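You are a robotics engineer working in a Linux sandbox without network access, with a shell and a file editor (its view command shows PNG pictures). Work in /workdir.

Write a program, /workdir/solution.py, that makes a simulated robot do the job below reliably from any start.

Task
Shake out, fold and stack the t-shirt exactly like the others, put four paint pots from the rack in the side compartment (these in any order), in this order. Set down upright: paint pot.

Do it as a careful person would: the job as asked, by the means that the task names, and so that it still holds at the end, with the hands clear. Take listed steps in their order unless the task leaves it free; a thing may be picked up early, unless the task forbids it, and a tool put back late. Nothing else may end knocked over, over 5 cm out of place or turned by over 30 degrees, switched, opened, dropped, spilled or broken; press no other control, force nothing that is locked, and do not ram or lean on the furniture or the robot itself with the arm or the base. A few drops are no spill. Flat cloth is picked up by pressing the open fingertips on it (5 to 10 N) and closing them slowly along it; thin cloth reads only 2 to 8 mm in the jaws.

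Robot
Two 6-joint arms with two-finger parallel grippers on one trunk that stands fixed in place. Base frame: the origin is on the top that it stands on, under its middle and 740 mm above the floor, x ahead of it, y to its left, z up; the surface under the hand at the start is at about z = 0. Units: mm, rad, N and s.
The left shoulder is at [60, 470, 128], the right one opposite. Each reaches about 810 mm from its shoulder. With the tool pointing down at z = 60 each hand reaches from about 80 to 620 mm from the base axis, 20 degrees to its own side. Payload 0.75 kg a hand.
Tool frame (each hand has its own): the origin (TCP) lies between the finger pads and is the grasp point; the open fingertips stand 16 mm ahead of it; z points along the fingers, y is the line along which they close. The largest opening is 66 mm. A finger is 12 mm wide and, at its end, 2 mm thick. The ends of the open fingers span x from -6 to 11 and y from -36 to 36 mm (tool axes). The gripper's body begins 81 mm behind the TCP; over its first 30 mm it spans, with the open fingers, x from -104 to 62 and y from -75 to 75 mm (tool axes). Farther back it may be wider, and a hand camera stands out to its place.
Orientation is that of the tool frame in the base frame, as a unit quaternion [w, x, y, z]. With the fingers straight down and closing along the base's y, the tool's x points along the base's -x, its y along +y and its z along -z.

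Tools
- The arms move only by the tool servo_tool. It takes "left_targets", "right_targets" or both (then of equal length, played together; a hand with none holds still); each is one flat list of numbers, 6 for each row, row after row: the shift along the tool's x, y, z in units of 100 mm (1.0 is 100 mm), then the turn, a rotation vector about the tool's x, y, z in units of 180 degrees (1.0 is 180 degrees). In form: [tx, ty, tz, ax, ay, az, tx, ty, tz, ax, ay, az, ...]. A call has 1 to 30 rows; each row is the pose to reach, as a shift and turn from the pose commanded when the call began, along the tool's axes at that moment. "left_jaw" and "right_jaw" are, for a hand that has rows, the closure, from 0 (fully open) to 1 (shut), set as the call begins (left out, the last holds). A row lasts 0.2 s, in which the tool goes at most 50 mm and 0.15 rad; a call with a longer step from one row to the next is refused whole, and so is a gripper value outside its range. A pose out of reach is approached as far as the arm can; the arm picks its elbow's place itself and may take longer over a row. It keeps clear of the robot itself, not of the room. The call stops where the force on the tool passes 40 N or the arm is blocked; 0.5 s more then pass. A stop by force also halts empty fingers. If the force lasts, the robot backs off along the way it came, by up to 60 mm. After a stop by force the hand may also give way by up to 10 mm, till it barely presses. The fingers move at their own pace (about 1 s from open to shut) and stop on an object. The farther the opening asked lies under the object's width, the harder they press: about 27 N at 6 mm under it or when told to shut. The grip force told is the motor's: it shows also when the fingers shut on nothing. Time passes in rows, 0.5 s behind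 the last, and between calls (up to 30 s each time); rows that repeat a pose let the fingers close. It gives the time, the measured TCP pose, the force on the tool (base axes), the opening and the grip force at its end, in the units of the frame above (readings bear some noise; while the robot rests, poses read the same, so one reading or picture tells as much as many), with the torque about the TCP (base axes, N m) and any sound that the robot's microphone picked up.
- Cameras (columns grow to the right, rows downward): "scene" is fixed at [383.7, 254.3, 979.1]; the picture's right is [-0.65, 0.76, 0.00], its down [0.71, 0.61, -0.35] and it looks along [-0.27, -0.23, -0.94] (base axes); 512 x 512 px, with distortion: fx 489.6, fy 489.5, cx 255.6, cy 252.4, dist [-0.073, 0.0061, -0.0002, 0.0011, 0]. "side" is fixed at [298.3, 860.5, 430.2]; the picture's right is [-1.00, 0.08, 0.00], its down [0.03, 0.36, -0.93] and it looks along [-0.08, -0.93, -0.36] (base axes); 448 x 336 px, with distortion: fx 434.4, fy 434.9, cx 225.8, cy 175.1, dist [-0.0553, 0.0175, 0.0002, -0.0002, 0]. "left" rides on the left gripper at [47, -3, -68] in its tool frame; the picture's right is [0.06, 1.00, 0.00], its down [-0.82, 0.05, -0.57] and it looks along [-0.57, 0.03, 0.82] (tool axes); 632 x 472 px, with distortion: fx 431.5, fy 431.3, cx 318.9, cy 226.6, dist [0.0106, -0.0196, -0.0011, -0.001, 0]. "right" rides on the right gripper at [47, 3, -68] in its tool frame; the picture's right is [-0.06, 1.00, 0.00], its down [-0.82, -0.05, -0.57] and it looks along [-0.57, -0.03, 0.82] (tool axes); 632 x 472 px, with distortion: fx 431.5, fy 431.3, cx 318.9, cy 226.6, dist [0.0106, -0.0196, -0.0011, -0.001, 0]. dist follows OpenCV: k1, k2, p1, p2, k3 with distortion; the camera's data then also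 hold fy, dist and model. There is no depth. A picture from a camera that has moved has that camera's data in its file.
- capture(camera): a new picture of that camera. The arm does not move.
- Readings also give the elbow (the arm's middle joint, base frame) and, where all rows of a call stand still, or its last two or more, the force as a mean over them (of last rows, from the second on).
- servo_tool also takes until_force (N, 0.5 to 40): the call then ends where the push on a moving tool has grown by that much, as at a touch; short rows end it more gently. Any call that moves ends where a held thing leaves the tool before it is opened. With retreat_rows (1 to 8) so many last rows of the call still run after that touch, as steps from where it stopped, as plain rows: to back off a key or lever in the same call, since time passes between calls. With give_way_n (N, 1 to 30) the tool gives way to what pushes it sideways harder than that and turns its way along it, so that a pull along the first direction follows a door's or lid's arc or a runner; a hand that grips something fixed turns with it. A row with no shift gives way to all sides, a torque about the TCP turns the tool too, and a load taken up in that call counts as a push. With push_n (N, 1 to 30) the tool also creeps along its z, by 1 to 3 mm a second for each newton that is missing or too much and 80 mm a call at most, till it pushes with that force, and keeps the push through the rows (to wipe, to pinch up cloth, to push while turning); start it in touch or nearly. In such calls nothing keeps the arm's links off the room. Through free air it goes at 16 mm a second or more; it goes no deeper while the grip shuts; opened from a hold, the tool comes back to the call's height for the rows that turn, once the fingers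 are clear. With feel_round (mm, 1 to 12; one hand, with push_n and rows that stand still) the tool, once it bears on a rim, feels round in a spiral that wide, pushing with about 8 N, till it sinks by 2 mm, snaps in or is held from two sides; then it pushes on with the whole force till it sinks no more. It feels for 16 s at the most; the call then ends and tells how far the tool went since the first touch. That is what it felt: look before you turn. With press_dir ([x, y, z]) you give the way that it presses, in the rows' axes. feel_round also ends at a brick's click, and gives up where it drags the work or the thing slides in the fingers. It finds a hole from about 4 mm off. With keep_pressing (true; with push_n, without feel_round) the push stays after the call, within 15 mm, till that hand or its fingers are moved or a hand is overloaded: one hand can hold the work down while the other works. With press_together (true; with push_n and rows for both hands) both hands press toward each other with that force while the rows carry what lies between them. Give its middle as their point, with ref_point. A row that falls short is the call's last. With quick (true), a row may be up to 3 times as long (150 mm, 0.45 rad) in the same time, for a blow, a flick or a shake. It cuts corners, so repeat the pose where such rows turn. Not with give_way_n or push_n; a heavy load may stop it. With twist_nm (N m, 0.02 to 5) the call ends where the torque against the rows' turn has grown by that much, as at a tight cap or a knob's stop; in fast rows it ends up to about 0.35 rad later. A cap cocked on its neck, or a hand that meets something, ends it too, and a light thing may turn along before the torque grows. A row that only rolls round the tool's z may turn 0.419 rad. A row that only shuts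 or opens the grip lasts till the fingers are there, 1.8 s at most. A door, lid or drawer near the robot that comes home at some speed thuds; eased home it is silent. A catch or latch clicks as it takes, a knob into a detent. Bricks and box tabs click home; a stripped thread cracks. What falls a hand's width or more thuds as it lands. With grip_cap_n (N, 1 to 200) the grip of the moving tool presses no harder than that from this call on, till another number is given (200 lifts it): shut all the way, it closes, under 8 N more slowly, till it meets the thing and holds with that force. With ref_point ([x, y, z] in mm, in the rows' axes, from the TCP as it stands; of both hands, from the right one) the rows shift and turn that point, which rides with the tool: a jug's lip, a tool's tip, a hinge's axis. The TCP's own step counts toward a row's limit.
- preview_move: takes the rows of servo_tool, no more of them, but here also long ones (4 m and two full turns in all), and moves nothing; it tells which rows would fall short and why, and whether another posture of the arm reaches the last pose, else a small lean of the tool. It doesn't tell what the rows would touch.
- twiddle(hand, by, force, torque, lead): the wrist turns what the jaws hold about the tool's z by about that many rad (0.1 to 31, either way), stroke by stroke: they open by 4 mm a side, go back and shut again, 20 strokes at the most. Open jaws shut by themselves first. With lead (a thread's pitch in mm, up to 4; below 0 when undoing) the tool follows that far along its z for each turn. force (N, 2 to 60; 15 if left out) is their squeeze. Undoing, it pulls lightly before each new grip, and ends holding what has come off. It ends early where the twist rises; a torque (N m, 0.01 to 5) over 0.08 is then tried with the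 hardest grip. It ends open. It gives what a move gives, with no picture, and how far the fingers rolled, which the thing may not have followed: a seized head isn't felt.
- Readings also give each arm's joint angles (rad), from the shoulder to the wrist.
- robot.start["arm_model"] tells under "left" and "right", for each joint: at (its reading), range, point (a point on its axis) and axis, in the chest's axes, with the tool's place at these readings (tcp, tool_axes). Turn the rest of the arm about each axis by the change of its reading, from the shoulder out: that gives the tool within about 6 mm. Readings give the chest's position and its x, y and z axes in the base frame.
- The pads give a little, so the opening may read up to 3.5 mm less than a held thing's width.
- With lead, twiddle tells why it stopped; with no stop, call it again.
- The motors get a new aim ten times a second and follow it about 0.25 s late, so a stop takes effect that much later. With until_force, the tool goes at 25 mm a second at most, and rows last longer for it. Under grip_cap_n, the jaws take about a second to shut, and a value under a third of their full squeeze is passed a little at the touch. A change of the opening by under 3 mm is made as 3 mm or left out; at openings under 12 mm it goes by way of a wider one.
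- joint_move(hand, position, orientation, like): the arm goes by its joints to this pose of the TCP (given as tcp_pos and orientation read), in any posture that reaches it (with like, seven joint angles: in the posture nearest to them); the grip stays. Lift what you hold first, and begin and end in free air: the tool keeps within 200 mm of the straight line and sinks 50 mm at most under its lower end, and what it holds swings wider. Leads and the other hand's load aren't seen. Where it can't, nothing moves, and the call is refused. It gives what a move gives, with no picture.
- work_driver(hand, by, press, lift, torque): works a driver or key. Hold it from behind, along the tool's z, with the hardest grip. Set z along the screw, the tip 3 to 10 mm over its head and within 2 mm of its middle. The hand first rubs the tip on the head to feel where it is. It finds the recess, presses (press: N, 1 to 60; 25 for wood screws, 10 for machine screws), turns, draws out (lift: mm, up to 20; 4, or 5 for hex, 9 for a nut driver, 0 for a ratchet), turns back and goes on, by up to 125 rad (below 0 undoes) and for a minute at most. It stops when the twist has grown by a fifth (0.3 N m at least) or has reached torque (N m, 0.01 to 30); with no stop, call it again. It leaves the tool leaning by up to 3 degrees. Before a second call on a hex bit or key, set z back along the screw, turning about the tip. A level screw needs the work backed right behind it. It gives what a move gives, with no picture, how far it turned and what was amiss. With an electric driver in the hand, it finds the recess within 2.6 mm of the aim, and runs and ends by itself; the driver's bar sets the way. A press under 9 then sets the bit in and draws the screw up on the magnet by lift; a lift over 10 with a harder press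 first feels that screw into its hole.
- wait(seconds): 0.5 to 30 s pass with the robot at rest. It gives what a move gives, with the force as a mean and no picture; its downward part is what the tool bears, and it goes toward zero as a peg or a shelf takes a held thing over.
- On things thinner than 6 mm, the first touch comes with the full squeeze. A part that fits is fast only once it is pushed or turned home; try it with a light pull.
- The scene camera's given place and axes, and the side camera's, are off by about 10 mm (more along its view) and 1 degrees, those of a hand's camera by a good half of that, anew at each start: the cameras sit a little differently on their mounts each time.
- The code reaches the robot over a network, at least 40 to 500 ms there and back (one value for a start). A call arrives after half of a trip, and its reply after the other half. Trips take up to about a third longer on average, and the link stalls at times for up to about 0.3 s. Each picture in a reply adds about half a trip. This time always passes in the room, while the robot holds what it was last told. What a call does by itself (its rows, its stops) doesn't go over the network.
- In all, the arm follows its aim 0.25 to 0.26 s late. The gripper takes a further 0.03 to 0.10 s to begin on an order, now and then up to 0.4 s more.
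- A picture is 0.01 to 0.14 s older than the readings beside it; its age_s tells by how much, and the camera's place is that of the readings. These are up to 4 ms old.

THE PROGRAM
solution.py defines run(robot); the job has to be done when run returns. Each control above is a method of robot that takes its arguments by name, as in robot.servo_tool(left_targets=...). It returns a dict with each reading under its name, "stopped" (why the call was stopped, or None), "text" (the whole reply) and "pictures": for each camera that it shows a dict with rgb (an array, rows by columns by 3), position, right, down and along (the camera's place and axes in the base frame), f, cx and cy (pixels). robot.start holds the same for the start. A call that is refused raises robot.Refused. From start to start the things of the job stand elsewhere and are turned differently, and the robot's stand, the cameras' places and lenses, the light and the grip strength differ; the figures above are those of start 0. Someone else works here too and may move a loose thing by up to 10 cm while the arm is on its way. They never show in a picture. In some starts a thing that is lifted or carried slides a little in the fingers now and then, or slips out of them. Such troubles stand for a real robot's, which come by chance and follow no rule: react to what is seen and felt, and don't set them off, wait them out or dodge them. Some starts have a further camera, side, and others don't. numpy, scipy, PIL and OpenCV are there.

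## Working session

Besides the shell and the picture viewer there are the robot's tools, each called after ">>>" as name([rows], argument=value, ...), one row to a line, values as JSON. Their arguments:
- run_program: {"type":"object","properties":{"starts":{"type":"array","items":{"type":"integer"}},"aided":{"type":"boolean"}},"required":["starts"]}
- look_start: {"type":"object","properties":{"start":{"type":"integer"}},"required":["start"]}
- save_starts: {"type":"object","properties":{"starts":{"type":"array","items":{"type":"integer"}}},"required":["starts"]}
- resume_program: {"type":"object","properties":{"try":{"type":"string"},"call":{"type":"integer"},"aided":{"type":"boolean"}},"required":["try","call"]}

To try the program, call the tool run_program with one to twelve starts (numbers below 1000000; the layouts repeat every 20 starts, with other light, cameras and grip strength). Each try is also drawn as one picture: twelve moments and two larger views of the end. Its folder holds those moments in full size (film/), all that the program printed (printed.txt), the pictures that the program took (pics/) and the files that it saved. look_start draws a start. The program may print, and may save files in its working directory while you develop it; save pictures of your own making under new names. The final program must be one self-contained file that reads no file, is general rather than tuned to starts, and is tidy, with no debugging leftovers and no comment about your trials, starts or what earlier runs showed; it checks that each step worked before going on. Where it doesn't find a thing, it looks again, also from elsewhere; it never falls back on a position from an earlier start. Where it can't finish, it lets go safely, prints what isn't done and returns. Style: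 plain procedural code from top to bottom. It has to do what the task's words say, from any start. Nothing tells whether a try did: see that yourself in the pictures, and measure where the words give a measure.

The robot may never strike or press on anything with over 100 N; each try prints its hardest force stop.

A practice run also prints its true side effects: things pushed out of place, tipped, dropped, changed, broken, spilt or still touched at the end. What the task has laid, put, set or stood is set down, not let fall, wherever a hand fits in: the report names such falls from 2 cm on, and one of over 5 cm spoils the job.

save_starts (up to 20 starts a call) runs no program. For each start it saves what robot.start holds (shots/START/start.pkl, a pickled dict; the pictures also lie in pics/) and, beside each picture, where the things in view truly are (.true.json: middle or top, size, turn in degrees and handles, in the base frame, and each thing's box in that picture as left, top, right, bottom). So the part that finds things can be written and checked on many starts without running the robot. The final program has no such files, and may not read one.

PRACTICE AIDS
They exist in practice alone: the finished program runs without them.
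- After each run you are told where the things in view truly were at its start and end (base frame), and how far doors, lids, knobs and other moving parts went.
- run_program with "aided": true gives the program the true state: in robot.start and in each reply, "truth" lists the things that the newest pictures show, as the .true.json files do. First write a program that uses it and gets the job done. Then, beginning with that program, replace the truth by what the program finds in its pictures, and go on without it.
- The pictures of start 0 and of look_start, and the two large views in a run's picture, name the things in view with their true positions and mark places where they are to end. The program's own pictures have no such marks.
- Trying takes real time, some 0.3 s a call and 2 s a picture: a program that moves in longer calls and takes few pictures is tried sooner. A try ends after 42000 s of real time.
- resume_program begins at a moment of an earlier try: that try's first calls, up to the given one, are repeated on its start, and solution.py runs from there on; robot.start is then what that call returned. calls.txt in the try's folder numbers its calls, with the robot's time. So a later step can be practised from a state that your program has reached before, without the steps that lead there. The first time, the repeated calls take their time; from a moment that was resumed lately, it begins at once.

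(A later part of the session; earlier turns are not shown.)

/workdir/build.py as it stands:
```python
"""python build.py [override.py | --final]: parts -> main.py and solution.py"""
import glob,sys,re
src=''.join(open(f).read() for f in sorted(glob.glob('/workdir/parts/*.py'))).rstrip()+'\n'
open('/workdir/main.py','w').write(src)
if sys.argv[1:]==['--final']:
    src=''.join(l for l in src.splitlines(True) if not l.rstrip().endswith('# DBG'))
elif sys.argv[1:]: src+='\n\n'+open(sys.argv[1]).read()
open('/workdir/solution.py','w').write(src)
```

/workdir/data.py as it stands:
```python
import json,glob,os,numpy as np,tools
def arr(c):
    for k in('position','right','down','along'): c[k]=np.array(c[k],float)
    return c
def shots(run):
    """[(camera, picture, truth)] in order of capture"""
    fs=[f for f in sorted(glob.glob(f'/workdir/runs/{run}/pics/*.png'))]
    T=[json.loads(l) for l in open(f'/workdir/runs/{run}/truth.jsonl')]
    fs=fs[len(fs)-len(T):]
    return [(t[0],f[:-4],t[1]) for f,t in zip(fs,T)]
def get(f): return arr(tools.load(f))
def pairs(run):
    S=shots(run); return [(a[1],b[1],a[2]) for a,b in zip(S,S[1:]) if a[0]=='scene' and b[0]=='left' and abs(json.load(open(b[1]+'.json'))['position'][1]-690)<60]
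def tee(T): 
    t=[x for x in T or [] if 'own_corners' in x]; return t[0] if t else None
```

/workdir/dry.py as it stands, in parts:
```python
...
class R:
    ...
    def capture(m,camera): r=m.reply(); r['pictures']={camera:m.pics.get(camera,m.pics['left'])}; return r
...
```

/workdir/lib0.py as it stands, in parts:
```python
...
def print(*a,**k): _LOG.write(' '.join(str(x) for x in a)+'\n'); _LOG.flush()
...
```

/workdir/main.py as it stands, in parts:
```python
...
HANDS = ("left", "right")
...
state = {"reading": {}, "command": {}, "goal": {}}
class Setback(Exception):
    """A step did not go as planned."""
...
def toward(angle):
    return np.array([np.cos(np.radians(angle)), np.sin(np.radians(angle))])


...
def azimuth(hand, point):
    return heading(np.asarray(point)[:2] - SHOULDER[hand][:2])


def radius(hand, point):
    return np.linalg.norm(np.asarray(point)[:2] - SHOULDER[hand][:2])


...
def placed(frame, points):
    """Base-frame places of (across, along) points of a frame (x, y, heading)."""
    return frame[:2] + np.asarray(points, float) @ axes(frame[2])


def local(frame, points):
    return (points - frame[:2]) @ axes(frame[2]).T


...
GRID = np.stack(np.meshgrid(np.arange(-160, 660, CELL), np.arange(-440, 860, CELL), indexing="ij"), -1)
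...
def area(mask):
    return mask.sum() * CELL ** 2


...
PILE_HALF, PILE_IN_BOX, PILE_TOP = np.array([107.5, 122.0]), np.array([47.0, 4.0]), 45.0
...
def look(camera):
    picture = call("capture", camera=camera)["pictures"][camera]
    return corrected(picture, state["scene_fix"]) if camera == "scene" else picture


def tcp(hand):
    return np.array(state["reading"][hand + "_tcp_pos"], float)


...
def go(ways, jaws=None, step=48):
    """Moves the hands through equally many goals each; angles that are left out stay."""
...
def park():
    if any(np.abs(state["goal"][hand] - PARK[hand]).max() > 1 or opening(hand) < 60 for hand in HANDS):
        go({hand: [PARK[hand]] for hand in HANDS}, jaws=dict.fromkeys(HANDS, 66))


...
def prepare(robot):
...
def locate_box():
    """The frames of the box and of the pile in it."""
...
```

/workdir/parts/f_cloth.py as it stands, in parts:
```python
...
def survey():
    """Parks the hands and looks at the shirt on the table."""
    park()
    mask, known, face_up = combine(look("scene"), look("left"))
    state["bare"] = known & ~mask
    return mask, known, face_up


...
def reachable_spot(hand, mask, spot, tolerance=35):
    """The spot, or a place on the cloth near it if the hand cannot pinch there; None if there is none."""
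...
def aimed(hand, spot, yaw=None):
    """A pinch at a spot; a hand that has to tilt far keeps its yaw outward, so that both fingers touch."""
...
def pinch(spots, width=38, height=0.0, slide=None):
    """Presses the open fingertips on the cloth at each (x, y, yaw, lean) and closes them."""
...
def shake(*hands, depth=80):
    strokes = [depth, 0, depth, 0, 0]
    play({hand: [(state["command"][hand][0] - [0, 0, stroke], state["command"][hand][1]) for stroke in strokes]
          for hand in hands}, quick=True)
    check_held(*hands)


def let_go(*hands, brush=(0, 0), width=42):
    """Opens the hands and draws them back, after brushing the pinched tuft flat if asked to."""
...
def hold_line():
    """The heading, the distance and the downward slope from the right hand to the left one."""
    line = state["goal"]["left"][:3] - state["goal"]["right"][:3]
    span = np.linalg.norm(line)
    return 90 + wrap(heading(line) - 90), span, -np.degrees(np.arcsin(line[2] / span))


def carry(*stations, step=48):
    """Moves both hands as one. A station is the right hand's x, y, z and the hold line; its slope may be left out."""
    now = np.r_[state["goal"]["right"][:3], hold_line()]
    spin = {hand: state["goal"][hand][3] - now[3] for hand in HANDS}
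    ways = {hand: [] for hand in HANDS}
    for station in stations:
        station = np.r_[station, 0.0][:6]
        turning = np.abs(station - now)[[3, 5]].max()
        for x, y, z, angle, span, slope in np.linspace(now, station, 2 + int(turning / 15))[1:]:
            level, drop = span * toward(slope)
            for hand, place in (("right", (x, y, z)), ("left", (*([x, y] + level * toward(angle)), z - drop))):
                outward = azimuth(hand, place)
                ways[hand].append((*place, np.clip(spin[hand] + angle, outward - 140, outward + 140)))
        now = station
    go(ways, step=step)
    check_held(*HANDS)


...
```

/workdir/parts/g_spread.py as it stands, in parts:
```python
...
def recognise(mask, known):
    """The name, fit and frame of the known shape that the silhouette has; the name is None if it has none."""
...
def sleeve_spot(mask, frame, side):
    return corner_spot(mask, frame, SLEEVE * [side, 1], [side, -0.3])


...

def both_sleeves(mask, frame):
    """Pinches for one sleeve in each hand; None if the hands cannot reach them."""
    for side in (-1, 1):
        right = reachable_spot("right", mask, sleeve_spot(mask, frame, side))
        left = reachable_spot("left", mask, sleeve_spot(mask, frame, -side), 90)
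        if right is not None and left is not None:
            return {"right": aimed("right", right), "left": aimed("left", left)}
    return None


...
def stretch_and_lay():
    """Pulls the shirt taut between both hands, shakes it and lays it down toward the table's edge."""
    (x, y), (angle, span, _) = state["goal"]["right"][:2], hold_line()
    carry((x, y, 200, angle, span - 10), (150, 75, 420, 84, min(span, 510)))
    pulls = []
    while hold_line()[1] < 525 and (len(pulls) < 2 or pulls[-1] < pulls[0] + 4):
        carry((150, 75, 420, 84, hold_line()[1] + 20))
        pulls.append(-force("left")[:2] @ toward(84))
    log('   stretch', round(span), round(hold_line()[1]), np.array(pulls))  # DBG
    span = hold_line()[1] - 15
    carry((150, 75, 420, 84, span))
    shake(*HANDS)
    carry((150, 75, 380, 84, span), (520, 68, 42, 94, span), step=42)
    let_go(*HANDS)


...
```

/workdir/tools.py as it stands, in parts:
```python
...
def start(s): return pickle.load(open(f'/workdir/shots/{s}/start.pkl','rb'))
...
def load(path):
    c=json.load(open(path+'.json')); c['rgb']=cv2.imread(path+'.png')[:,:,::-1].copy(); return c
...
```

View /workdir/v/a.png

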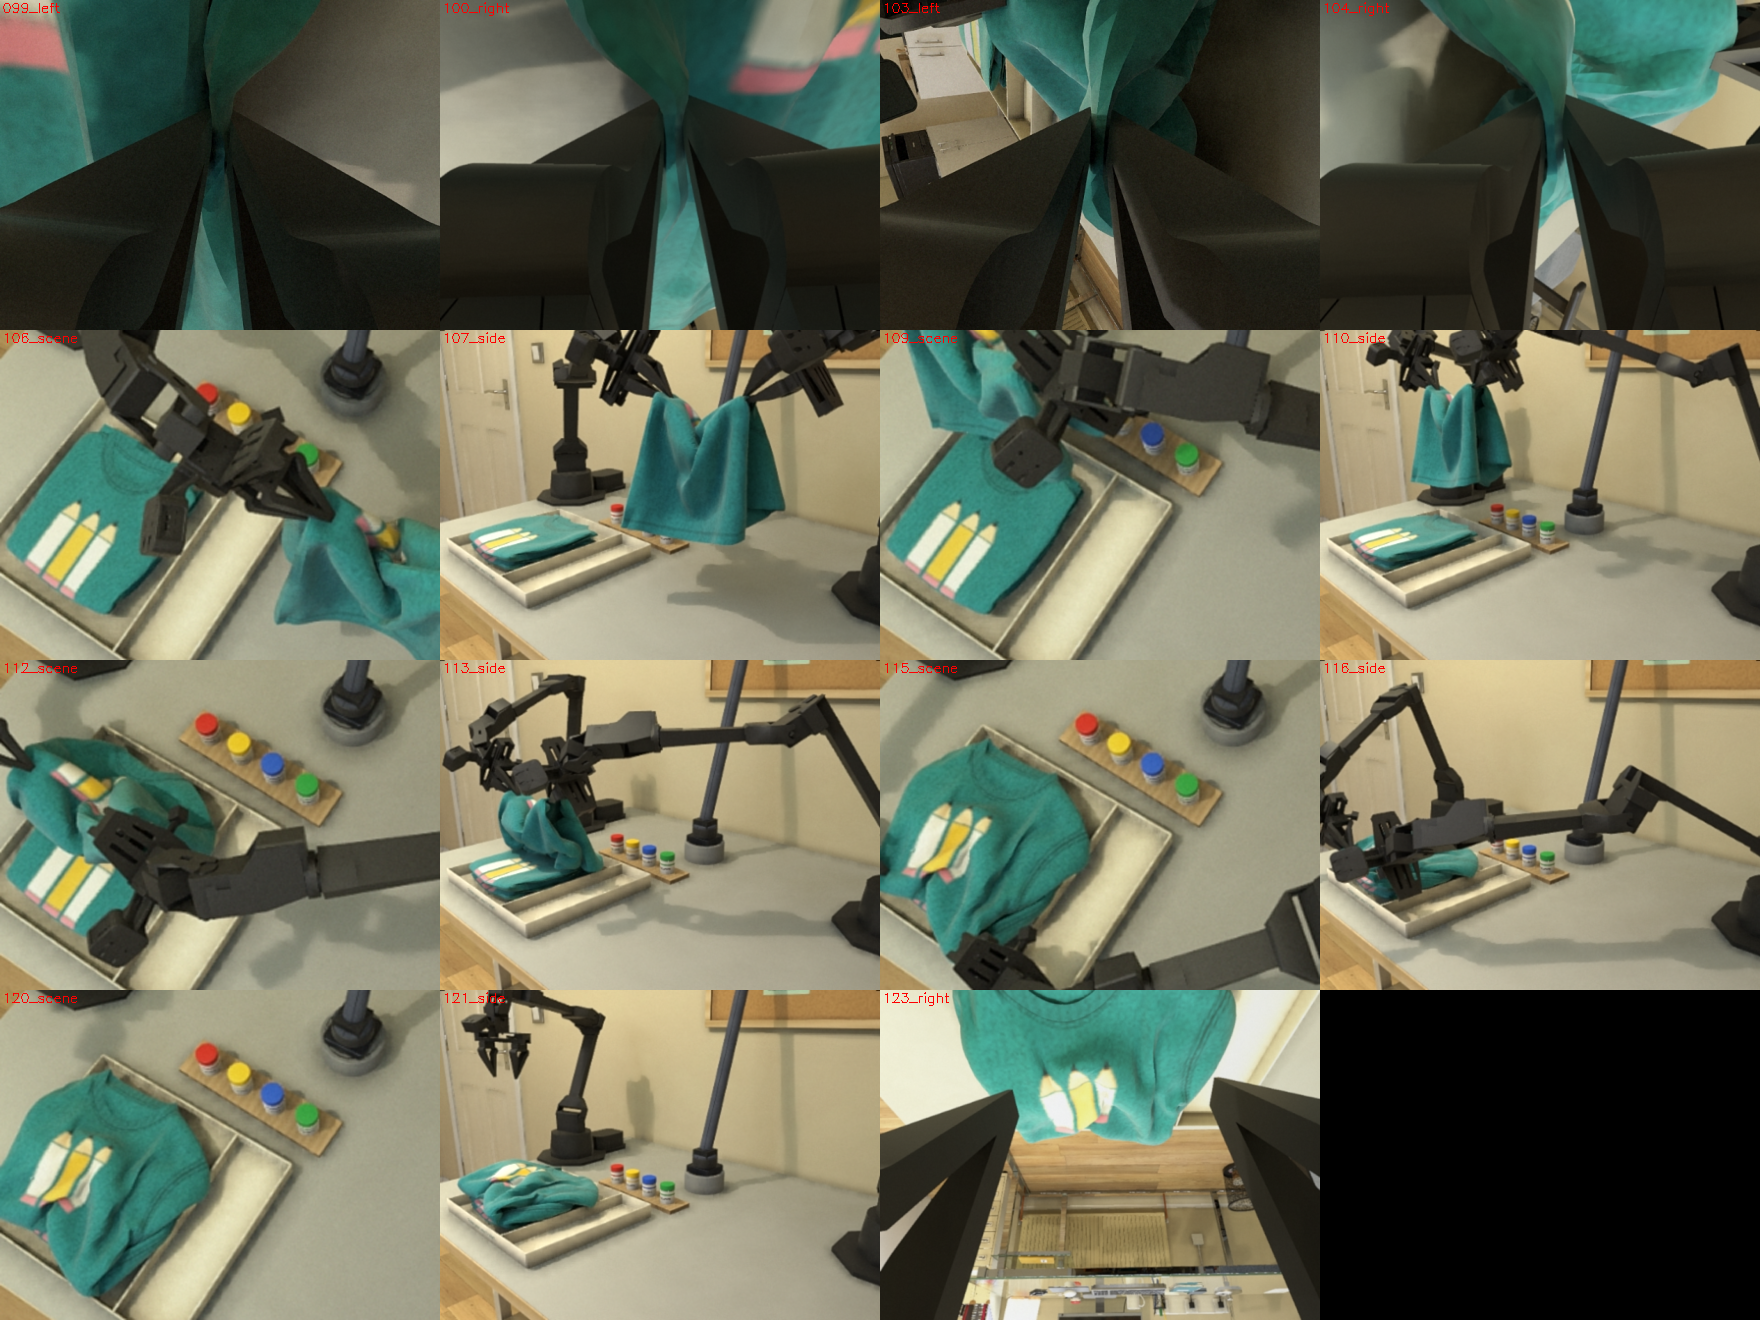

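```bash
cd /workdir
for s in 0 1 2 3 4 5 6 7 8 9 10 11; do echo "== $s"; grep -n "ROUND\|SETBACK" runs/011_start$s/log.txt | cut -c1-110 | sed 's/sides.*//' ; done; cat ov.py zoom.py parts/c_shirt.py
```

```text
== 0
7:ROUND None 0.0 None area 29828.0 print 124.0 
38:ROUND None 0.77 [292.6 443.6 322.8] area 93564.0 print 12.0 
67:ROUND None 0.78 [287.5 435.4 325. ] area 98240.0 print 76.0 
96:ROUND None 0.76 [279.8 441.9 325.6] area 89596.0 print 48.0 
131:ROUND by sleeve +1 0.8 [309.1 192.9  48.9] area 93764.0 print 4.0 
145:ROUND None 0.77 [199.6 326.1 351.8] area 97288.0 print 8.0 
177:ROUND None 0.0 None area 72208.0 print 240.0 
209:ROUND None 0.0 None area 71948.0 print 8.0 
241:ROUND by sleeve +1 0.87 [301.2 169.2  47.6] area 103700.0 print 80.0 
261:SETBACK the shirt would not lie flat
== 1
7:ROUND None 0.0 None area 29720.0 print 128.0 
24:ROUND None 0.0 None area 54308.0 print 12.0 
54:ROUND by sleeve -1 0.86 [265.3 461.3 326.9] area 99344.0 print 12.0 
73:ROUND None 0.79 [217.1  73.8  68.9] area 140396.0 print 56.0 
103:ROUND by sleeve +1 0.91 [303.8 167.3  47.8] area 108416.0 print 20.0 
128:ROUND by the sleeves 0.9 [636.5 315.6 179.8] area 125040.0 print 24.0 
141:SETBACK a pose was out of reach
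154:ROUND by the sleeves 0.94 [165.5  47.5  67.8] area 123900.0 print 12.0 
156:SETBACK a pose was out of reach
169:ROUND by the sleeves 0.94 [167.1  46.9  68.1] area 123944.0 print 20.0 
171:SETBACK a pose was out of reach
184:ROUND by the sleeves 0.94 [166.8  46.9  68. ] area 123940.0 print 20.0 
186:SETBACK a pose was out of reach
195:SETBACK the shirt would not lie flat
== 2
7:ROUND None 0.0 None area 31532.0 print 152.0 
24:ROUND None 0.0 None area 45540.0 print 28.0 
54:ROUND by the sleeves 0.94 [637.4 351.2 182.9] area 133452.0 print 28.0 
73:ROUND flat 0.85 [221.5  41.   68.9] area 150540.0 print 84.0 
90:ROUND flat 0.87 [246.8  57.3  77.4] area 152132.0 print 32.0 
109:ROUND None 0.79 [491.2 381.5 214.2] area 131032.0 print 80.0 
142:ROUND by sleeve +1 0.81 [355.3 210.5  50.1] area 96384.0 print 32.0 
161:ROUND None 0.0 None area 58272.0 print 132.0 
194:ROUND None 0.0 None area 69660.0 print 32.0 
221:SETBACK the shirt would not lie flat
== 3
7:ROUND None 0.0 None area 29896.0 print 28.0 
37:ROUND None 0.0 None area 63396.0 print 12.0 
67:ROUND None 0.0 None area 75116.0 print 16.0 
96:ROUND by sleeve -1 0.9 [256.2 462.  327.5] area 110732.0 print 12.0 
115:ROUND flat 0.82 [213.1  63.6  80.6] area 140452.0 print 9540.0 
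126:SETBACK a pose was out of reach
139:ROUND None 0.79 [252.1  11.5  82.5] area 136152.0 print 24.0 
168:ROUND by sleeve -1 0.91 [272.8 463.7 325.6] area 107332.0 print 16.0 
185:ROUND by sleeve +1 0.84 [260.9  84.1  78.7] area 132476.0 print 8996.0 
208:ROUND flat 0.87 [593.2 339.5 186. ] area 152064.0 print 9880.0 
223:SETBACK the shirt would not lie flat
== 4
7:ROUND None 0.0 None area 30112.0 print 780.0 
37:ROUND None 0.76 [289.8 441.7 322.9] area 90468.0 print 44.0 
68:ROUND None 0.75 [282.3 442.  326.2] area 93512.0 print 84.0 
98:ROUND by sleeve +1 0.9 [308.8 161.4  45.4] area 105204.0 print 8.0 
112:ROUND None 0.79 [370.9 109.3  70.3] area 92032.0 print 36.0 
142:ROUND by sleeve -1 0.83 [293.  475.9 323. ] area 93820.0 print 44.0 
161:ROUND flat 0.87 [226.1  92.2  73.4] area 153280.0 print 10068.0 
180:ROUND flat 0.93 [216.1  69.7  74.3] area 164716.0 print 44.0 
230:SETBACK the fingers did not catch the cloth
== 5
7:ROUND None 0.0 None area 31172.0 print 1292.0 
40:ROUND None 0.8 [656.8 346.4 173.8] area 115840.0 print 32.0 
71:ROUND None 0.68 [302.2 177.   44.4] area 80456.0 print 24.0 
103:ROUND by sleeve +1 0.92 [294.  203.9  44.3] area 116224.0 print 52.0 
126:ROUND by the sleeves 0.88 [641.8 368.1 180.7] area 126000.0 print 16.0 
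147:ROUND by the sleeves 0.93 [207.6  74.5  71.5] area 134780.0 print 2628.0 
164:ROUND flat 0.9 [187.5  87.2  67.8] area 160076.0 print 44.0 
187:ROUND flat 0.89 [216.4  82.7  74.3] area 153040.0 print 32.0 
208:ROUND flat 0.9 [207.3  88.1  74.1] area 154788.0 print 32.0 
225:SETBACK the shirt would not lie flat
== 6
7:ROUND None 0.0 None area 29904.0 print 328.0 
40:ROUND by the sleeves 0.88 [669.9 339.5 172.1] area 116844.0 print 16.0 
61:ROUND flat 0.96 [211.2  64.2  73. ] area 176668.0 print 10108.0 
80:ROUND flat 0.91 [193.7  67.1  66.4] area 160952.0 print 100.0 
99:ROUND flat 0.93 [204.7  64.4  69.5] area 168932.0 print 56.0 
118:SETBACK a pose was out of reach
== 7
7:ROUND None 0.0 None area 29656.0 print 40.0 
42:ROUND by sleeve -1 0.82 [293.6 484.7 328. ] area 113308.0 print 12.0 
55:SETBACK a pose was out of reach
68:ROUND flat 0.85 [440.8 397.8 222.5] area 152168.0 print 32.0 
82:ROUND None 0.8 [436.7 364.8 209.6] area 142948.0 print 36.0 
114:ROUND by sleeve -1 0.92 [263.3 454.6 326.5] area 110112.0 print 0.0 
135:ROUND flat 0.9 [194.8  64.5  71.7] area 155428.0 print 9692.0 
148:SETBACK a pose was out of reach
161:ROUND flat 0.88 [181.7  69.5  66.8] area 154492.0 print 64.0 
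180:ROUND flat 0.87 [231.3  55.8  76.2] area 155740.0 print 52.0 
193:SETBACK a pose was out of reach
206:ROUND None 0.79 [322.2 552.6 249.4] area 127264.0 print 5080.0 
235:SETBACK the shirt would not lie flat
== 8
7:ROUND None 0.0 None area 30020.0 print 68.0 
42:ROUND by sleeve -1 0.91 [300.8 514.3 324.2] area 108076.0 print 44.0 
57:SETBACK a pose was out of reach
70:ROUND by sleeve +1 0.81 [242.   79.2  75.4] area 136100.0 print 10060.0 
93:ROUND by the sleeves 0.9 [634.9 345.2 184.4] area 142400.0 print 10560.0 
112:ROUND flat 0.9 [190.2  67.4  68.9] area 159524.0 print 10308.0 
131:ROUND flat 0.92 [193.8  66.2  69.3] area 161040.0 print 36.0 
150:ROUND flat 0.93 [186.1  59.4  69.8] area 164992.0 print 44.0 
169:SETBACK a pose was out of reach
== 9
7:ROUND None 0.0 None area 30576.0 print 112.0 
24:ROUND None 0.0 None area 56488.0 print 36.0 
55:ROUND by sleeve -1 0.89 [269.4 485.2 322.6] area 122436.0 print 7748.0 
74:ROUND flat 0.93 [214.4  81.6  72.9] area 163952.0 print 48.0 
149:SETBACK stopped in row 3 (right hand): the force on the tool passed its limit at 40 N (the readings are fr
== 10
7:ROUND None 0.0 None area 30288.0 print 376.0 
40:ROUND None 0.0 None area 55928.0 print 4.0 
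73:ROUND by the sleeves 0.82 [668.8 400.9 179.7] area 112400.0 print 4.0 
87:ROUND by the sleeves 0.83 [646. 273. 162.] area 115276.0 print 20.0 
108:ROUND by the sleeves 0.95 [213.4  60.7  72.2] area 133380.0 print 1500.0 
110:SETBACK a pose was out of reach
123:ROUND by the sleeves 0.95 [213.5  60.7  72.2] area 133348.0 print 1484.0 
128:SETBACK a pose was out of reach
141:ROUND by the sleeves 0.95 [209.4  60.1  71.6] area 133480.0 print 1484.0 
143:SETBACK a pose was out of reach
156:ROUND by the sleeves 0.95 [209.6  60.   71.6] area 133540.0 print 1476.0 
158:SETBACK a pose was out of reach
171:ROUND by the sleeves 0.95 [210.6  60.6  71.8] area 133664.0 print 1480.0 
176:SETBACK a pose was out of reach
185:SETBACK the shirt would not lie flat
== 11
7:ROUND None 0.0 None area 30252.0 print 44.0 
24:ROUND None 0.0 None area 52588.0 print 20.0 
56:ROUND by sleeve -1 0.9 [273.8 429.3 327.4] area 105200.0 print 40.0 
71:SETBACK a pose was out of reach
84:ROUND None 0.8 [174.2  62.7  65. ] area 142668.0 print 24.0 
125:ROUND None 0.79 [310.3 218.3  46.3] area 97832.0 print 40.0 
158:ROUND by sleeve -1 0.91 [259.2 481.1 325.1] area 115084.0 print 3284.0 
179:ROUND flat 0.88 [208.6  61.5  68. ] area 158824.0 print 92.0 
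202:ROUND flat 0.9 [197.1  70.5  70.5] area 160784.0 print 80.0 
211:SETBACK stopped in row 2 (right hand): the arm was blocked (forearm on the robot's body); the commanded po
238:SETBACK stopped in row 2 (right hand): the arm was blocked (forearm on the robot's body); the commanded po
287:SETBACK the green pot was not gripped
314:SETBACK the green pot was not gripped
341:SETBACK the green pot was not gripped
368:SETBACK the green pot was not gripped
"""python ov.py RUN starts... : one tile per survey (scene + left cam merged)"""
import sys,re,json,numpy as np,cv2,os
from data import *; from tools import tile,save; import main as M
MM=3.6; X,Y=np.meshgrid(640-MM*np.arange(200),720-MM*np.arange(205),indexing='ij'); P=M.at_height(np.stack([X,Y],-1),4.)
def px(p): return (int((720-p[1])/MM),int((640-p[0])/MM))
def warp(c,P=P):
    uv=M.project(c,P).astype(np.float32); h,w=c['rgb'].shape[:2]
    return cv2.remap(c['rgb'],uv[...,0],uv[...,1],cv2.INTER_LINEAR),(uv[...,0]>0)&(uv[...,0]<w-1)&(uv[...,1]>0)&(uv[...,1]<h-1)
def surveys(run):
    S=shots(run); N=[json.loads(l)[2] for l in open(f'runs/{run}/truth.jsonl')]
    return [(n,a[1],b[1],a[2]) for n,a,b in zip(N,S,S[1:]) if a[0]=='scene' and b[0]=='left']
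def merged(run,a,b,P=P):
    sc=M.corrected(get(a),np.load(f'runs/{run}/fix.npy')); lf=get(b)
    view=M.from_above(sc,M.classify(sc)); known=M.ndimage.binary_erosion(M.ndimage.binary_closing(view!=0),iterations=2)
    lf=M.register(lf,M.classify(lf),M.rim_of(M.silhouette(view),known))
    A,ok=warp(sc,P); B,_=warp(lf,P); return np.ascontiguousarray(np.where(ok[...,None],A,B))
if __name__=='__main__':
    ims=[]; W=int(os.environ.get('W',9))
    for s in sys.argv[2:]:
        run=f'{sys.argv[1]}_start{s}'; L=open(f'runs/{run}/log.txt').read().split('\n'); row=[]
        for n,a,b,T in surveys(run)[1:]:
            im=merged(run,a,b); t=tee(T)
            if t:
                for k,p in zip('HhsSN',t['own_corners']+[t['neck']]): cv2.putText(im,k,tuple(np.add(px(p),(-4,4))),0,.4,(255,255,0),1)
            i=[k for k,l in enumerate(L) if l.startswith(f'#{n+1} cap')][0]; txt=' '.join(l for l in L[i+1:i+3] if not l.startswith('#') and 'fits' not in l)
            m=re.match(r'ROUND (.*?) (\d\.\d+)',txt); lab=(m.group(1).replace('by the sleeves','D').replace('by sleeve +1','C').replace('by sleeve -1','B')+' '+m.group(2)) if m else txt.strip()[:9]
            cv2.putText(im,f'{s} #{n} {lab}',(2,196),0,.42,(255,0,0),1); row.append(im)
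        ims+=row+[0*row[0]]*(-len(row)%W)
    save(os.environ.get('O','v/a.png'),tile(ims,W))
"""python zoom.py RUN s:n s:n ..."""
import ov,sys,os,numpy as np,cv2,main as M; from tools import tile,save; from data import tee
MM=float(os.environ.get('MM',1.7)); X,Y=np.meshgrid(np.arange(590,-40,-MM),np.arange(620,0,-MM),indexing='ij'); P=M.at_height(np.stack([X,Y],-1),4.); ims=[]
for a in sys.argv[2:]:
    s,n=a.split(':'); run=f'{sys.argv[1]}_start{s}'; x=[v for v in ov.surveys(run) if v[0]==int(n)][0]
    im=ov.merged(run,x[1],x[2],P); im=np.uint8(np.clip(im*1.35,0,255)); t=tee(x[3])
    if t:
        for p in t['own_corners']+[t['neck']]: cv2.putText(im,f'.{int(p[2])}',(int((620-p[1])/MM)-2,int((590-p[0])/MM)+1),0,.4,(255,255,0),1)
    cv2.putText(im,a,(2,im.shape[0]-4),0,.5,(255,0,0),1); ims.append(im)
save(os.environ.get('O','v/a.png'),tile(ims,int(os.environ.get('W',4))))
# ---------------------------------------------------------------- seeing the shirt

# The flat shirt in its own frame: across, and along from the middle of the neck toward the hem.
HALF = np.array([[174, 455], [180, 175], [216, 175], [273, 83], [57, -13], [30, 0]], float)
OUTLINE = np.vstack([HALF, HALF[::-1] * [-1, 1]])
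HEM, SLEEVE = HALF[0], HALF[3]
CLOTH_TOP = 4.0


def is_cloth(rgb):
    red, green, blue = np.moveaxis(cv2.GaussianBlur(rgb, (3, 3), 0.6).astype(float), -1, 0)
    return (green - red > 0.25 * green + 4) & (blue - red > 0.2 * green) & (green > 0.85 * blue)


def classify(camera):
    """Per pixel: 1 for cloth, 0 where the dark robot hides the table, -1 for the rest."""
    cloth = ndimage.binary_opening(is_cloth(camera["rgb"]))
    light = camera["rgb"].mean(2)
    dark = ndimage.binary_opening((light < 0.5 * np.percentile(light, 70)) & ~cloth, iterations=3)
    return np.where(ndimage.binary_dilation(dark, iterations=3), 0.0, np.where(cloth, 1.0, -1.0))


def from_above(camera, labels):
    return sample(camera, labels, at_height(GRID, CLOTH_TOP), outside=0.0)


def area(mask):
    return mask.sum() * CELL ** 2


def largest(mask):
    parts, count = ndimage.label(mask)
    return parts == 1 + np.argmax(np.bincount(parts.ravel(), minlength=count + 2)[1:])


def silhouette(view):
    """The loose shirt's cells in a view from above, with its print filled in."""
    cloth = (view > 0.02) & (GRID[..., 1] > -20)
    return largest(ndimage.binary_fill_holes(ndimage.binary_closing(cloth, iterations=3)))


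def rim_of(mask, known):
    """Points on the mask's edge, where that edge is really seen."""
    edge = mask & ~ndimage.binary_erosion(mask)
    return GRID[edge & ndimage.binary_erosion(known, iterations=4)]


def register(camera, labels, rim):
    """A hand camera corrected so that it sees the shirt's edge where the scene camera does."""
    if len(rim) < 60:
        return camera
    points = at_height(rim[::3], CLOTH_TOP)
    distance = signed_distance(ndimage.binary_fill_holes(labels > 0))
    hidden = ndimage.binary_dilation(labels == 0, iterations=3).astype(float)

    def gaps(fix):
        trial = corrected(camera, fix)
        unseen = sample(trial, hidden, points, outside=1.0) > 0.5
        return np.where(unseen, 8.0, sample(trial, distance, points, outside=0.0))

    def misfit(fix, scale):
        return np.r_[0.3 * softened(gaps(fix), scale), fix[:3] / 7, fix[3:] / np.radians(3)]

    turns = np.radians(np.arange(-6, 6.1, 1.5))
    fix = min((np.r_[0, 0, 0, a, b, c] for a in turns for b in turns for c in turns),
              key=lambda trial: np.sum(misfit(trial, 10) ** 2))
    for scale in (6, 2):
        fix = least_squares(misfit, fix, x_scale=[10] * 3 + [0.01] * 3, args=(scale,)).x
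    state["last_fix"] = fix  # DBG
    return corrected(camera, fix)


def combine(scene, hand):
    """From two cameras: the shirt's cells, the cells seen at all, and whether the print shows."""
    view = from_above(scene, classify(scene))
    known = ndimage.binary_erosion(ndimage.binary_closing(view != 0), iterations=2)
    labels = classify(hand)
    other = from_above(register(hand, labels, rim_of(silhouette(view), known)), labels)
    both = np.where(known, view, other)
    mask = silhouette(both)
    state["print"] = area(mask & (both < -0.5))  # DBG
    return mask, known | ndimage.binary_closing(other != 0), area(mask & (both < -0.5)) > 2000


def cut(polygon, normal, limit):
    """The polygon without what lies farther than limit along normal."""
    kept = []
    for a, b in zip(polygon, np.roll(polygon, -1, axis=0)):
        over_a, over_b = a @ normal - limit, b @ normal - limit
        if over_a <= 0:
            kept.append(a)
        if over_a * over_b < 0:
            kept.append(a + (b - a) * over_a / (over_a - over_b))
    return np.array(kept)


def filled(polygon, shape):
    """A mask of a polygon given in cell units."""
    corners = np.round(16 * polygon[:, ::-1]).astype(np.int32)
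    return cv2.fillPoly(np.zeros(shape, np.uint8), [corners], 1, shift=4) > 0


def traced(polygon):
    """Evenly spaced points round a polygon."""
    closed = np.vstack([polygon, polygon[0]])
    length = np.r_[0, np.cumsum(np.linalg.norm(np.diff(closed, axis=0), axis=1))]
    steps = np.arange(0, length[-1], 8)
    return np.c_[np.interp(steps, length, closed[:, 0]), np.interp(steps, length, closed[:, 1])]


def refine(mask, known, points, frame):
    """The frame near the given one that lays the points best on the silhouette's edge."""
    distance = CELL * signed_distance(mask)
    points = points[on_grid(known.astype(float), placed(frame, points)) > 0.5]
    for scale in (12, 4):
        frame = least_squares(lambda trial: softened(on_grid(distance, placed(trial, points)), scale),
                              frame, x_scale=[4, 4, 1]).x
    return frame


def match(mask, known, polygon):
    """How well a polygon can cover the silhouette (overlap over union), and its frame."""
    size, half = 4 * CELL, 48
    coarse = np.pad(np.where(mask, 1.0, -1.0 * known)[::4, ::4], half, constant_values=-1).astype(np.float32)
    middle = (polygon.min(0) + polygon.max(0)) / 2
    best = (-np.inf, None)
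    for angle in range(0, 360, 5):
        kernel = filled((polygon - middle) @ axes(angle) / size + half, (2 * half + 1,) * 2)
        _, score, _, (column, row) = cv2.minMaxLoc(cv2.matchTemplate(coarse, kernel.astype(np.float32), cv2.TM_CCORR))
        if score > best[0]:
            best = (score, np.r_[GRID[4 * row, 4 * column] - middle @ axes(angle), angle])
    frame = refine(mask, known, traced(polygon), best[1])
    model = filled((placed(frame, polygon) - GRID[0, 0]) / CELL, mask.shape)
    return (model & mask).sum() / max((mask | (model & known)).sum(), 1), frame


DIAGONAL = np.array([0.640, 0.769])
SHAPES = {
    "flat": OUTLINE,
    "by the sleeves": cut(OUTLINE, np.array([0.0, -1.0]), -105),
    "by sleeve +1": cut(OUTLINE, DIAGONAL, 225),
    "by sleeve -1": cut(OUTLINE, DIAGONAL * [-1, 1], 225),
}
```

```bash
cd /workdir && for s in 1 2 5 6 8 10; do echo -n "$s: "; grep -B3 "ROUND by the sleeves" runs/011_start$s/log.txt | grep "cap scene" | cut -d' ' -f1 | tr '\n' ' '; echo; done
```

```text
1: #92 #111 #123 #135 
2: #40 
5: #93 #107 
6: #29 
8: #67 
10: #55 #65 #79 #91 #105 #117 #129 
```

```bash
cd /workdir && python build.py >/dev/null; MM=1.6 W=4 python zoom.py 011 1:92 2:40 5:93 6:29 8:67 10:55 10:65 6:43
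```

```text
(no output)
```

View /workdir/v/a.png

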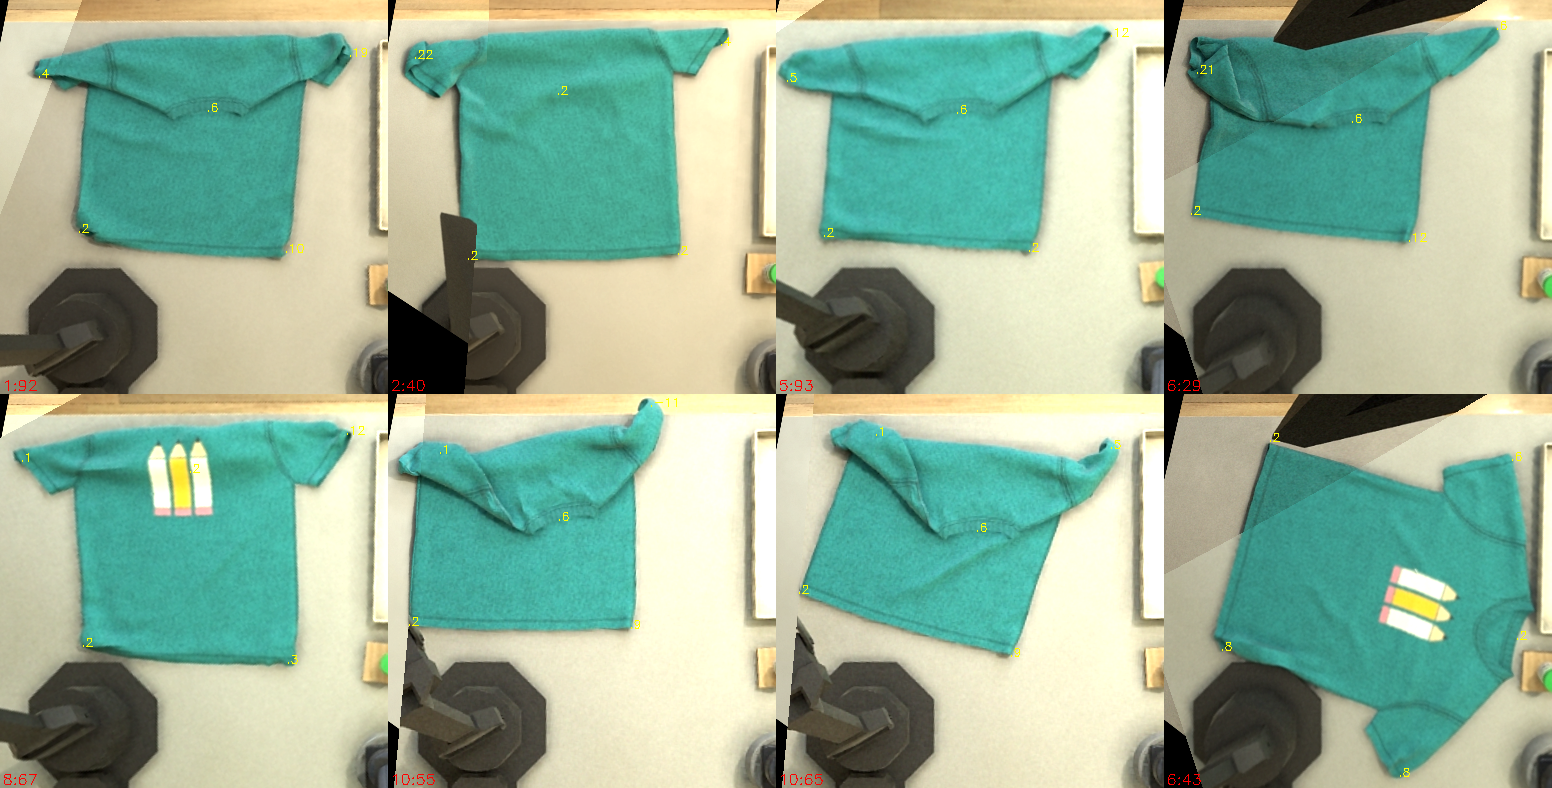

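```bash
cd /workdir && python - <<'EOF'
import pickle,numpy as np
s=pickle.load(open('shots/6/start.pkl','rb'))
for h in ('left','right'):
    m=s['arm_model'][h]; print(h,[ (np.round(np.degrees(j['range']))).tolist() for j in (m['joints'] if 'joints' in m else m)])
EOF
cat dbg.py; grep -n "capture" runs/011_start6/calls.txt | head -12;  grep -n "capture" runs/011_start8/calls.txt | sed -n 10,22p; sed -n 1,40p parts/d_box.py | grep -n "^[A-Z_]* =" ; grep -n "^[A-Z_]* =" parts/b_cam.py
```

```text
"""development logging only"""
import numpy as np, json, os, time, pickle
np.set_printoptions(precision=1,suppress=True,linewidth=200,legacy='1.25')
_LOG=open('log.txt','a'); N=[0]; T=[time.time()]
def log(*a): _LOG.write(' '.join(str(np.round(x,2)) if isinstance(x,float) else str(x) for x in a)+'\n'); _LOG.flush()
def startno(): return int(os.getcwd().split('start')[-1].split('_')[0])
def runno(): return int(os.path.basename(os.getcwd()).split('_')[0])
def called(state,name,arguments,r):
    N[0]+=1; dt=time.time()-T[0]; T[0]=time.time()
    if name=='capture':
        c=arguments['camera']; t=[x for x in r.get('truth') or [] if 'own_corners' in x]
        log(f'#{N[0]} cap',c,*[f"TRUE {np.int32(x['own_corners']).tolist()} {np.int32(x['neck']).tolist()} {x['lies_open']} {x['top_z']}" for x in t])
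        with open('truth.jsonl','a') as f: f.write(json.dumps([c,r.get('truth'),N[0]])+'\n')
        return
    s=f"#{N[0]}[{dt:.0f}s] {name[:5]} t={r['clock']:.1f} {(r['stopped'] or '')[:90]}"
    for h in('left','right'):
        p=np.array(r[h+'_tcp_pos']); s+=f" | {h[0]} {np.round(p).astype(int)} e={np.round(p-state['goal'][h][:3]).astype(int)} F={np.int32(r[h+'_contact_force'])} w={r[h+'_gripper_width']}"
    log(s)
    with open('text.txt','a') as f: f.write(f'#{N[0]} '+r['text']+'\n')
def first_scene(robot):
    if robot.start['clock']==0: return robot.start['pictures']['scene']
    return pickle.load(open(f'/workdir/shots/{startno()}/start.pkl','rb'))['pictures']['scene']
3:3 6.3 s capture
4:4 7.2 s capture
5:5 7.5 s capture
7:7 12.0 s capture
13:13 27.5 s capture
29:29 58.2 s capture
30:30 58.6 s capture
32:32 65.2 s capture
43:43 95.9 s capture
44:44 96.3 s capture
46:46 102.4 s capture
56:56 126.5 s capture
51:51 104.0 s capture
53:53 110.3 s capture
67:67 138.0 s capture
68:68 138.3 s capture
70:70 144.2 s capture
80:80 173.0 s capture
81:81 173.3 s capture
83:83 179.0 s capture
93:93 207.0 s capture
94:94 207.3 s capture
96:96 214.8 s capture
106:106 243.2 s capture
107:107 243.5 s capture
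6:LID_HUES = {"green": (128, 28), "blue": (228, 22), "yellow": (54, 12), "red": (0, 15)}
7:CORNERS = np.array([[1, 1], [1, -1], [-1, -1], [-1, 1]])
3:CELL = 2.0
4:GRID = np.stack(np.meshgrid(np.arange(-160, 660, CELL), np.arange(-440, 860, CELL), indexing="ij"), -1)Traceback (most recent call last):
  File "<stdin>", line 4, in <module>
TypeError: string indices must be integers, not 'str'
```

```bash
cd /workdir && python - <<'EOF'
import pickle,numpy as np
s=pickle.load(open('shots/6/start.pkl','rb'))
m=s['arm_model']['left']; print(m.keys() if isinstance(m,dict) else m); print(str(m)[:900])
EOF
grep -n "#2[2-9]\|#3[0-1]" runs/011_start6/log.txt | cut -c1-170; cat parts/d_box.py | head -12
```

```text
dict_keys(['at', 'range', 'point', 'axis', 'slides', 'tcp', 'tool_axes'])
{'at': [0.70476, 0.10908, 0.0, 1.41773, -0.00052, 1.63555, 0.69918], 'range': [[-3.05433, 3.05433], [-1.81514, 1.22173], [0.0, 0.0], [0.03491, 3.10669], [-3.05433, 3.05433], [-1.8326, 2.19911], [-3.05433, 3.05433]], 'point': [[60.0, 470.0, -48.0], [60.0, 470.0, 0.0], [60.0, 470.0, 0.0], [130.0, 410.5, 291.8], [282.2, 281.0, 300.5], [358.3, 216.3, 304.9], [356.6, 217.8, 200.2]], 'axis': [[0.0, 0.0, -1.0], [0.6479, 0.7618, 0.0], [0.0, 0.0, 0.0], [0.6479, 0.7618, 0.0], [-0.761, 0.6472, -0.0439], [0.6479, 0.7618, 0.0005], [0.0156, -0.0139, 0.9998]], 'slides': [False, False, False, False, False, False, False], 'tcp': [355.2, 219.1, 105.2], 'tool_axes': [[-0.9999, 0.0047, 0.0149], [0.0049, 0.9999, 0.0138], [-0.0148, 0.0139, -0.9998]]}
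29:#22[14s] servo t=44.1  | l [206 603 416] e=[ 0 -5 -4] F=[-2 -7 -8] w=3.2 | r [154  83 415] e=[ 4  8 -5] F=[ 3 16  8] w=2.9
31:#23[20s] servo t=45.3  | l [205 592 420] e=[ 1 -1  0] F=[1 0 7] w=3.2 | r [154  83 415] e=[ 4  8 -5] F=[ 3 15  7] w=2.9
32:#24[29s] servo t=47.4  | l [206 588 415] e=[ 1 -5 -5] F=[-2 -5 -8] w=3.2 | r [153  80 418] e=[ 3  5 -2] F=[ -2 -12 -13] w=2.9
33:#25[53s] servo t=51.0  | l [478 580  47] e=[-6 -8  5] F=[-9 -3  0] w=3.2 | r [510  74  55] e=[-10   6  13] F=[-1  1  3] w=2.9
34:#26[19s] servo t=52.6  | l [479 584  46] e=[-5 -5  4] F=[-8 -2  0] w=42.2 | r [518  66  49] e=[-2 -2  7] F=[5 6 1] w=41.9
35:#27[3s] servo t=54.2  | l [483 587 181] e=[-1 -2 -6] F=[ 1  0 -4] w=42.2 | r [506  49 168] e=[  1  -2 -12] F=[ 6  6 -1] w=41.9
36:#28[2s] servo t=57.9  | l [401 660 342] e=[1 0 2] F=[ -8  -6 -10] w=65.9 | r [ 284 -428  278] e=[ 4  2 -2] F=[6 2 3] w=65.9
37:#29 cap scene TRUE [[248, 576, 2], [206, 227, 12], [545, 87, 6], [474, 566, 21]] [395, 318, 6] 0.66 34.0
38:#30 cap left TRUE [[248, 576, 2], [206, 227, 12], [545, 87, 6], [474, 566, 21]] [395, 318, 6] 0.66 34.0
41:#31[5s] servo t=64.9  | l [226 241  44] e=[2 1 3] F=[1 0 3] w=38.1 | r [522  91  52] e=[-2 -4  8] F=[-6 -8  2] w=37.8
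# ---------------------------------------------------------------- seeing the pile, the box and the pots

PILE_HALF, PILE_IN_BOX, PILE_TOP = np.array([107.5, 122.0]), np.array([47.0, 4.0]), 45.0
BOX_HALF, BOX_RIM, DIVIDER = np.array([171.0, 146.0]), 30.0, -79.5
POT_RADIUS, POT_HEIGHT = 16.5, 48.0
LID_HUES = {"green": (128, 28), "blue": (228, 22), "yellow": (54, 12), "red": (0, 15)}
CORNERS = np.array([[1, 1], [1, -1], [-1, -1], [-1, 1]])


def find_pile(scene):
    """The pile's frame: its middle, heading from the collar toward the fold. None if it is hidden."""
    cloth = sample(scene, is_cloth(scene["rgb"]) * 1.0, at_height(GRID, 30.0), outside=0.0) > 0.5
```

```bash
cd /workdir && cp parts/h_fold.py old_h_fold_F2.py && cat > parts/h_fold.py <<'EOF'
# ---------------------------------------------------------------- folding and stacking

FOLD_LINE = 104
LOWER_HALF = 231


def extent(mask, frame, axis, places):
    """The silhouette's two edges along one axis of a frame, near these places on the other axis."""
    points = local(frame, GRID[mask])
    bands = [points[np.abs(points[:, 1 - axis] - place) < 5, axis] for place in places]
    if not all(len(band) for band in bands):
        raise Setback("the shirt is not where it was laid")
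    return np.array([[band.min(), band.max()] for band in bands])


def squared(mask, frame):
    """The frame at the middle of the shirt's straight lower edge, square to it, near a frame that is roughly so."""
    places = np.arange(-120, 121, 20)
    slope, offset = np.polyfit(places, extent(mask, frame, 1, places)[:, 1], 1)
    frame = np.r_[placed(frame, [0, offset]), frame[2] + np.degrees(np.arctan(slope))]
    frame[:2] = placed(frame, [extent(mask, frame, 0, [-40, -60, -80]).mean(), 0])
    return frame


def fold_in_half(mask, frame):
    """Lifts the shirt by the middle of both sides and draws it down again with its lower half underneath."""
    frame = squared(mask, frame)
    low, high = extent(mask, frame, 0, [-LOWER_HALF])[0]
    right, left = placed(frame, [[low + 16, -LOWER_HALF], [high - 16, -LOWER_HALF]])
    log('  F hold', frame, right, left, round(radius('right', right)))  # DBG
    pinch({"right": aimed("right", right, frame[2] + 90), "left": aimed("left", left, frame[2] + 90)}, width=32)
    angle, span, _ = hold_line()
    span += 8
    carry((*right, 150, angle, span), (450, 115, 330, 84, span), step=36)
    shake(*HANDS, depth=45)
    peek()  # DBG
    carry((520, 110, 285, 84, span), (490, 113, 240, 84, span), (320, 128, 95, 84, span), (205, 138, 32, 84, span), step=34)
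    let_go(*HANDS, width=32)


def measure_half():
    mask, known, face_up = survey()
    frame = squared(mask, np.r_[GRID[mask].mean(0), 174])
    log('  half', frame, face_up, extent(mask, frame, 0, [-40, -100, -160, -200]).ravel(), extent(mask, frame, 1, [-150, -104, -55, 0, 55, 104, 150]).ravel())  # DBG
    return mask, frame


def stack_shirt(mask, frame, pile):
    """Lifts the halved shirt by one fold line and lays it on the pile to and fro, which turns both sides under."""
    top, bottom = extent(mask, frame, 1, [-FOLD_LINE])[0]
    left, right = placed(frame, [[-FOLD_LINE, top + 10], [-FOLD_LINE, bottom - 10]])
    along = toward(frame[2])
    pinch({"right": (*right, azimuth("right", right) - 162, 0), "left": (*left, frame[2] - 270, 0)},
          width=44, slide={"right": -8 * along, "left": 8 * along})
    closeup()  # DBG
    angle, span, _ = hold_line()
    span = bottom - top - 22
    log('  P hold', right, left, round(span), round(np.linalg.norm(tcp('left') - tcp('right'))))  # DBG

    def station(aside, height):
        return (*placed(pile, [aside - FOLD_LINE, PILE_HALF[1] - 14]), PILE_TOP + height, pile[2] + 180, span)

    carry((*right, 150, angle, span), (260, 150, 400, angle + 20, span), (330, 20, 490, 80, span), step=36)
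    shake(*HANDS, depth=50)
    peek()  # DBG
    carry(station(60, 440), step=36)
    peek()  # DBG
    carry(station(60, 400), station(185, 240), station(185, 212), step=30)
    peek()  # DBG
    carry(station(0, 36), step=30)
    peek()  # DBG
    let_go(*HANDS, width=30)


def closeup():  # DBG
    if state.get('pics'):  # DBG
        look('left'); look('right')  # DBG


def peek():  # DBG
    if state.get('pics'):  # DBG
        look('scene')  # DBG
        try: state['robot'].capture(camera='side'); dbg.N[0] += 1  # DBG
        except state['robot'].Refused: pass  # DBG


EOF
python - <<'EOF'
s=open('/workdir/parts/f_cloth.py').read()
s=s.replace("outward - 140, outward + 140","outward - 166, outward + 166")
open('/workdir/parts/f_cloth.py','w').write(s)
s=open('/workdir/parts/g_spread.py').read()
s=s.replace('''def both_sleeves(mask, frame):
    """Pinches for one sleeve in each hand; None if the hands cannot reach them."""
    for side in (-1, 1):
        right = reachable_spot("right", mask, sleeve_spot(mask, frame, side))''','''def both_sleeves(mask, frame, sides=(-1, 1)):
    """Pinches for one sleeve in each hand, the right one at one of these sides; None if they cannot reach."""
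    for side in sides:
        right = reachable_spot("right", mask, sleeve_spot(mask, frame, side), 60)''')
s=s.replace("carry((150, 75, 380, 84, span), (520, 68, 42, 94, span), step=42)","carry((150, 75, 380, 84, span), (510, max(state[\"wall\"], 25) + 25, 42, 96, span), step=42)")
open('/workdir/parts/g_spread.py','w').write(s)
EOF
cat > o_a.py <<'EOF'
def inspect():
    park(); peek(); go({'right': [(230, -200, 300, 0, 0)]}); look('right')
def run(robot):
    prepare(robot); box, pile = locate_box()
    mask, known, face_up = survey(); name, fit, frame = recognise(mask, known); log('ROUND', name, fit, frame)
    if name == 'flat':
        pinch(both_sleeves(mask, frame, (-1,))); stretch_and_lay()
        mask, known, face_up = survey(); name, fit, frame = recognise(mask, known); log('ROUND', name, fit, frame)
    state['pics'] = True
    if name == 'by the sleeves' and area(mask) > 110000:
        fold_in_half(mask, frame); measure_half(); return
    stack_shirt(*measure_half(), pile); inspect()
EOF
python build.py o_a.py && ls runs/011_start8/pics | sed -n 30,50p | tr '\n' ' '
```

```text
068_scene.png 085_scene.json 085_scene.png 086_left.json 086_left.png 088_scene.json 088_scene.png 101_scene.json 101_scene.png 102_left.json 102_left.png 104_scene.json 104_scene.png 116_scene.json 116_scene.png 117_left.json 117_left.png 119_scene.json 119_scene.png 131_scene.json 131_scene.png 
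```

```bash
cd /workdir && python dry.py 011_start8 085 0 2>&1 | tail -8; ls runs/011_start6/pics | grep png | sed -n 9,14p | tr '\n' ' '; python dry.py 019_start6 000 0 2>&1 | tail -3
```

```text
robot time 34.800000000000004
BOX [ 370.2 -152.5   -1.1] pile [ 373.3 -199.6    0.1] wall 18.47
   fits {'flat': 0.81, 'by the sleeves': 0.9, 'by sleeve +1': 0.72, 'by sleeve -1': 0.73}
ROUND by the sleeves 0.9 [635.1 345.2 184.3]
  F hold [163.6 321.  176.8] [386.3 164.1] [404.  484.2] 713
   changed 0.0
  half [163.9 322.4 175.8] True [-171.9  168.8 -171.8  175.7 -165.4  184.  -160.5  190.9] [-394.3   -8.8 -393.1   -3.5 -385.4    0.2 -375.5    2.1 -373.4    0.1 -365.8   -2.5 -358.4   -9. ]

016_scene.png 037_scene.png 038_left.png 041_scene.png 056_scene.png 057_left.png     k=[i for i,f in enumerate(fs) if os.path.basename(f).startswith(call)][0]
      ~~~~~~~~~~~~~~~~~~~~~~~~~~~~~~~~~~~~~~~~~~~~~~~~~~~~~~~~~~~~~~~~~~~~^^^
IndexError: list index out of range
```

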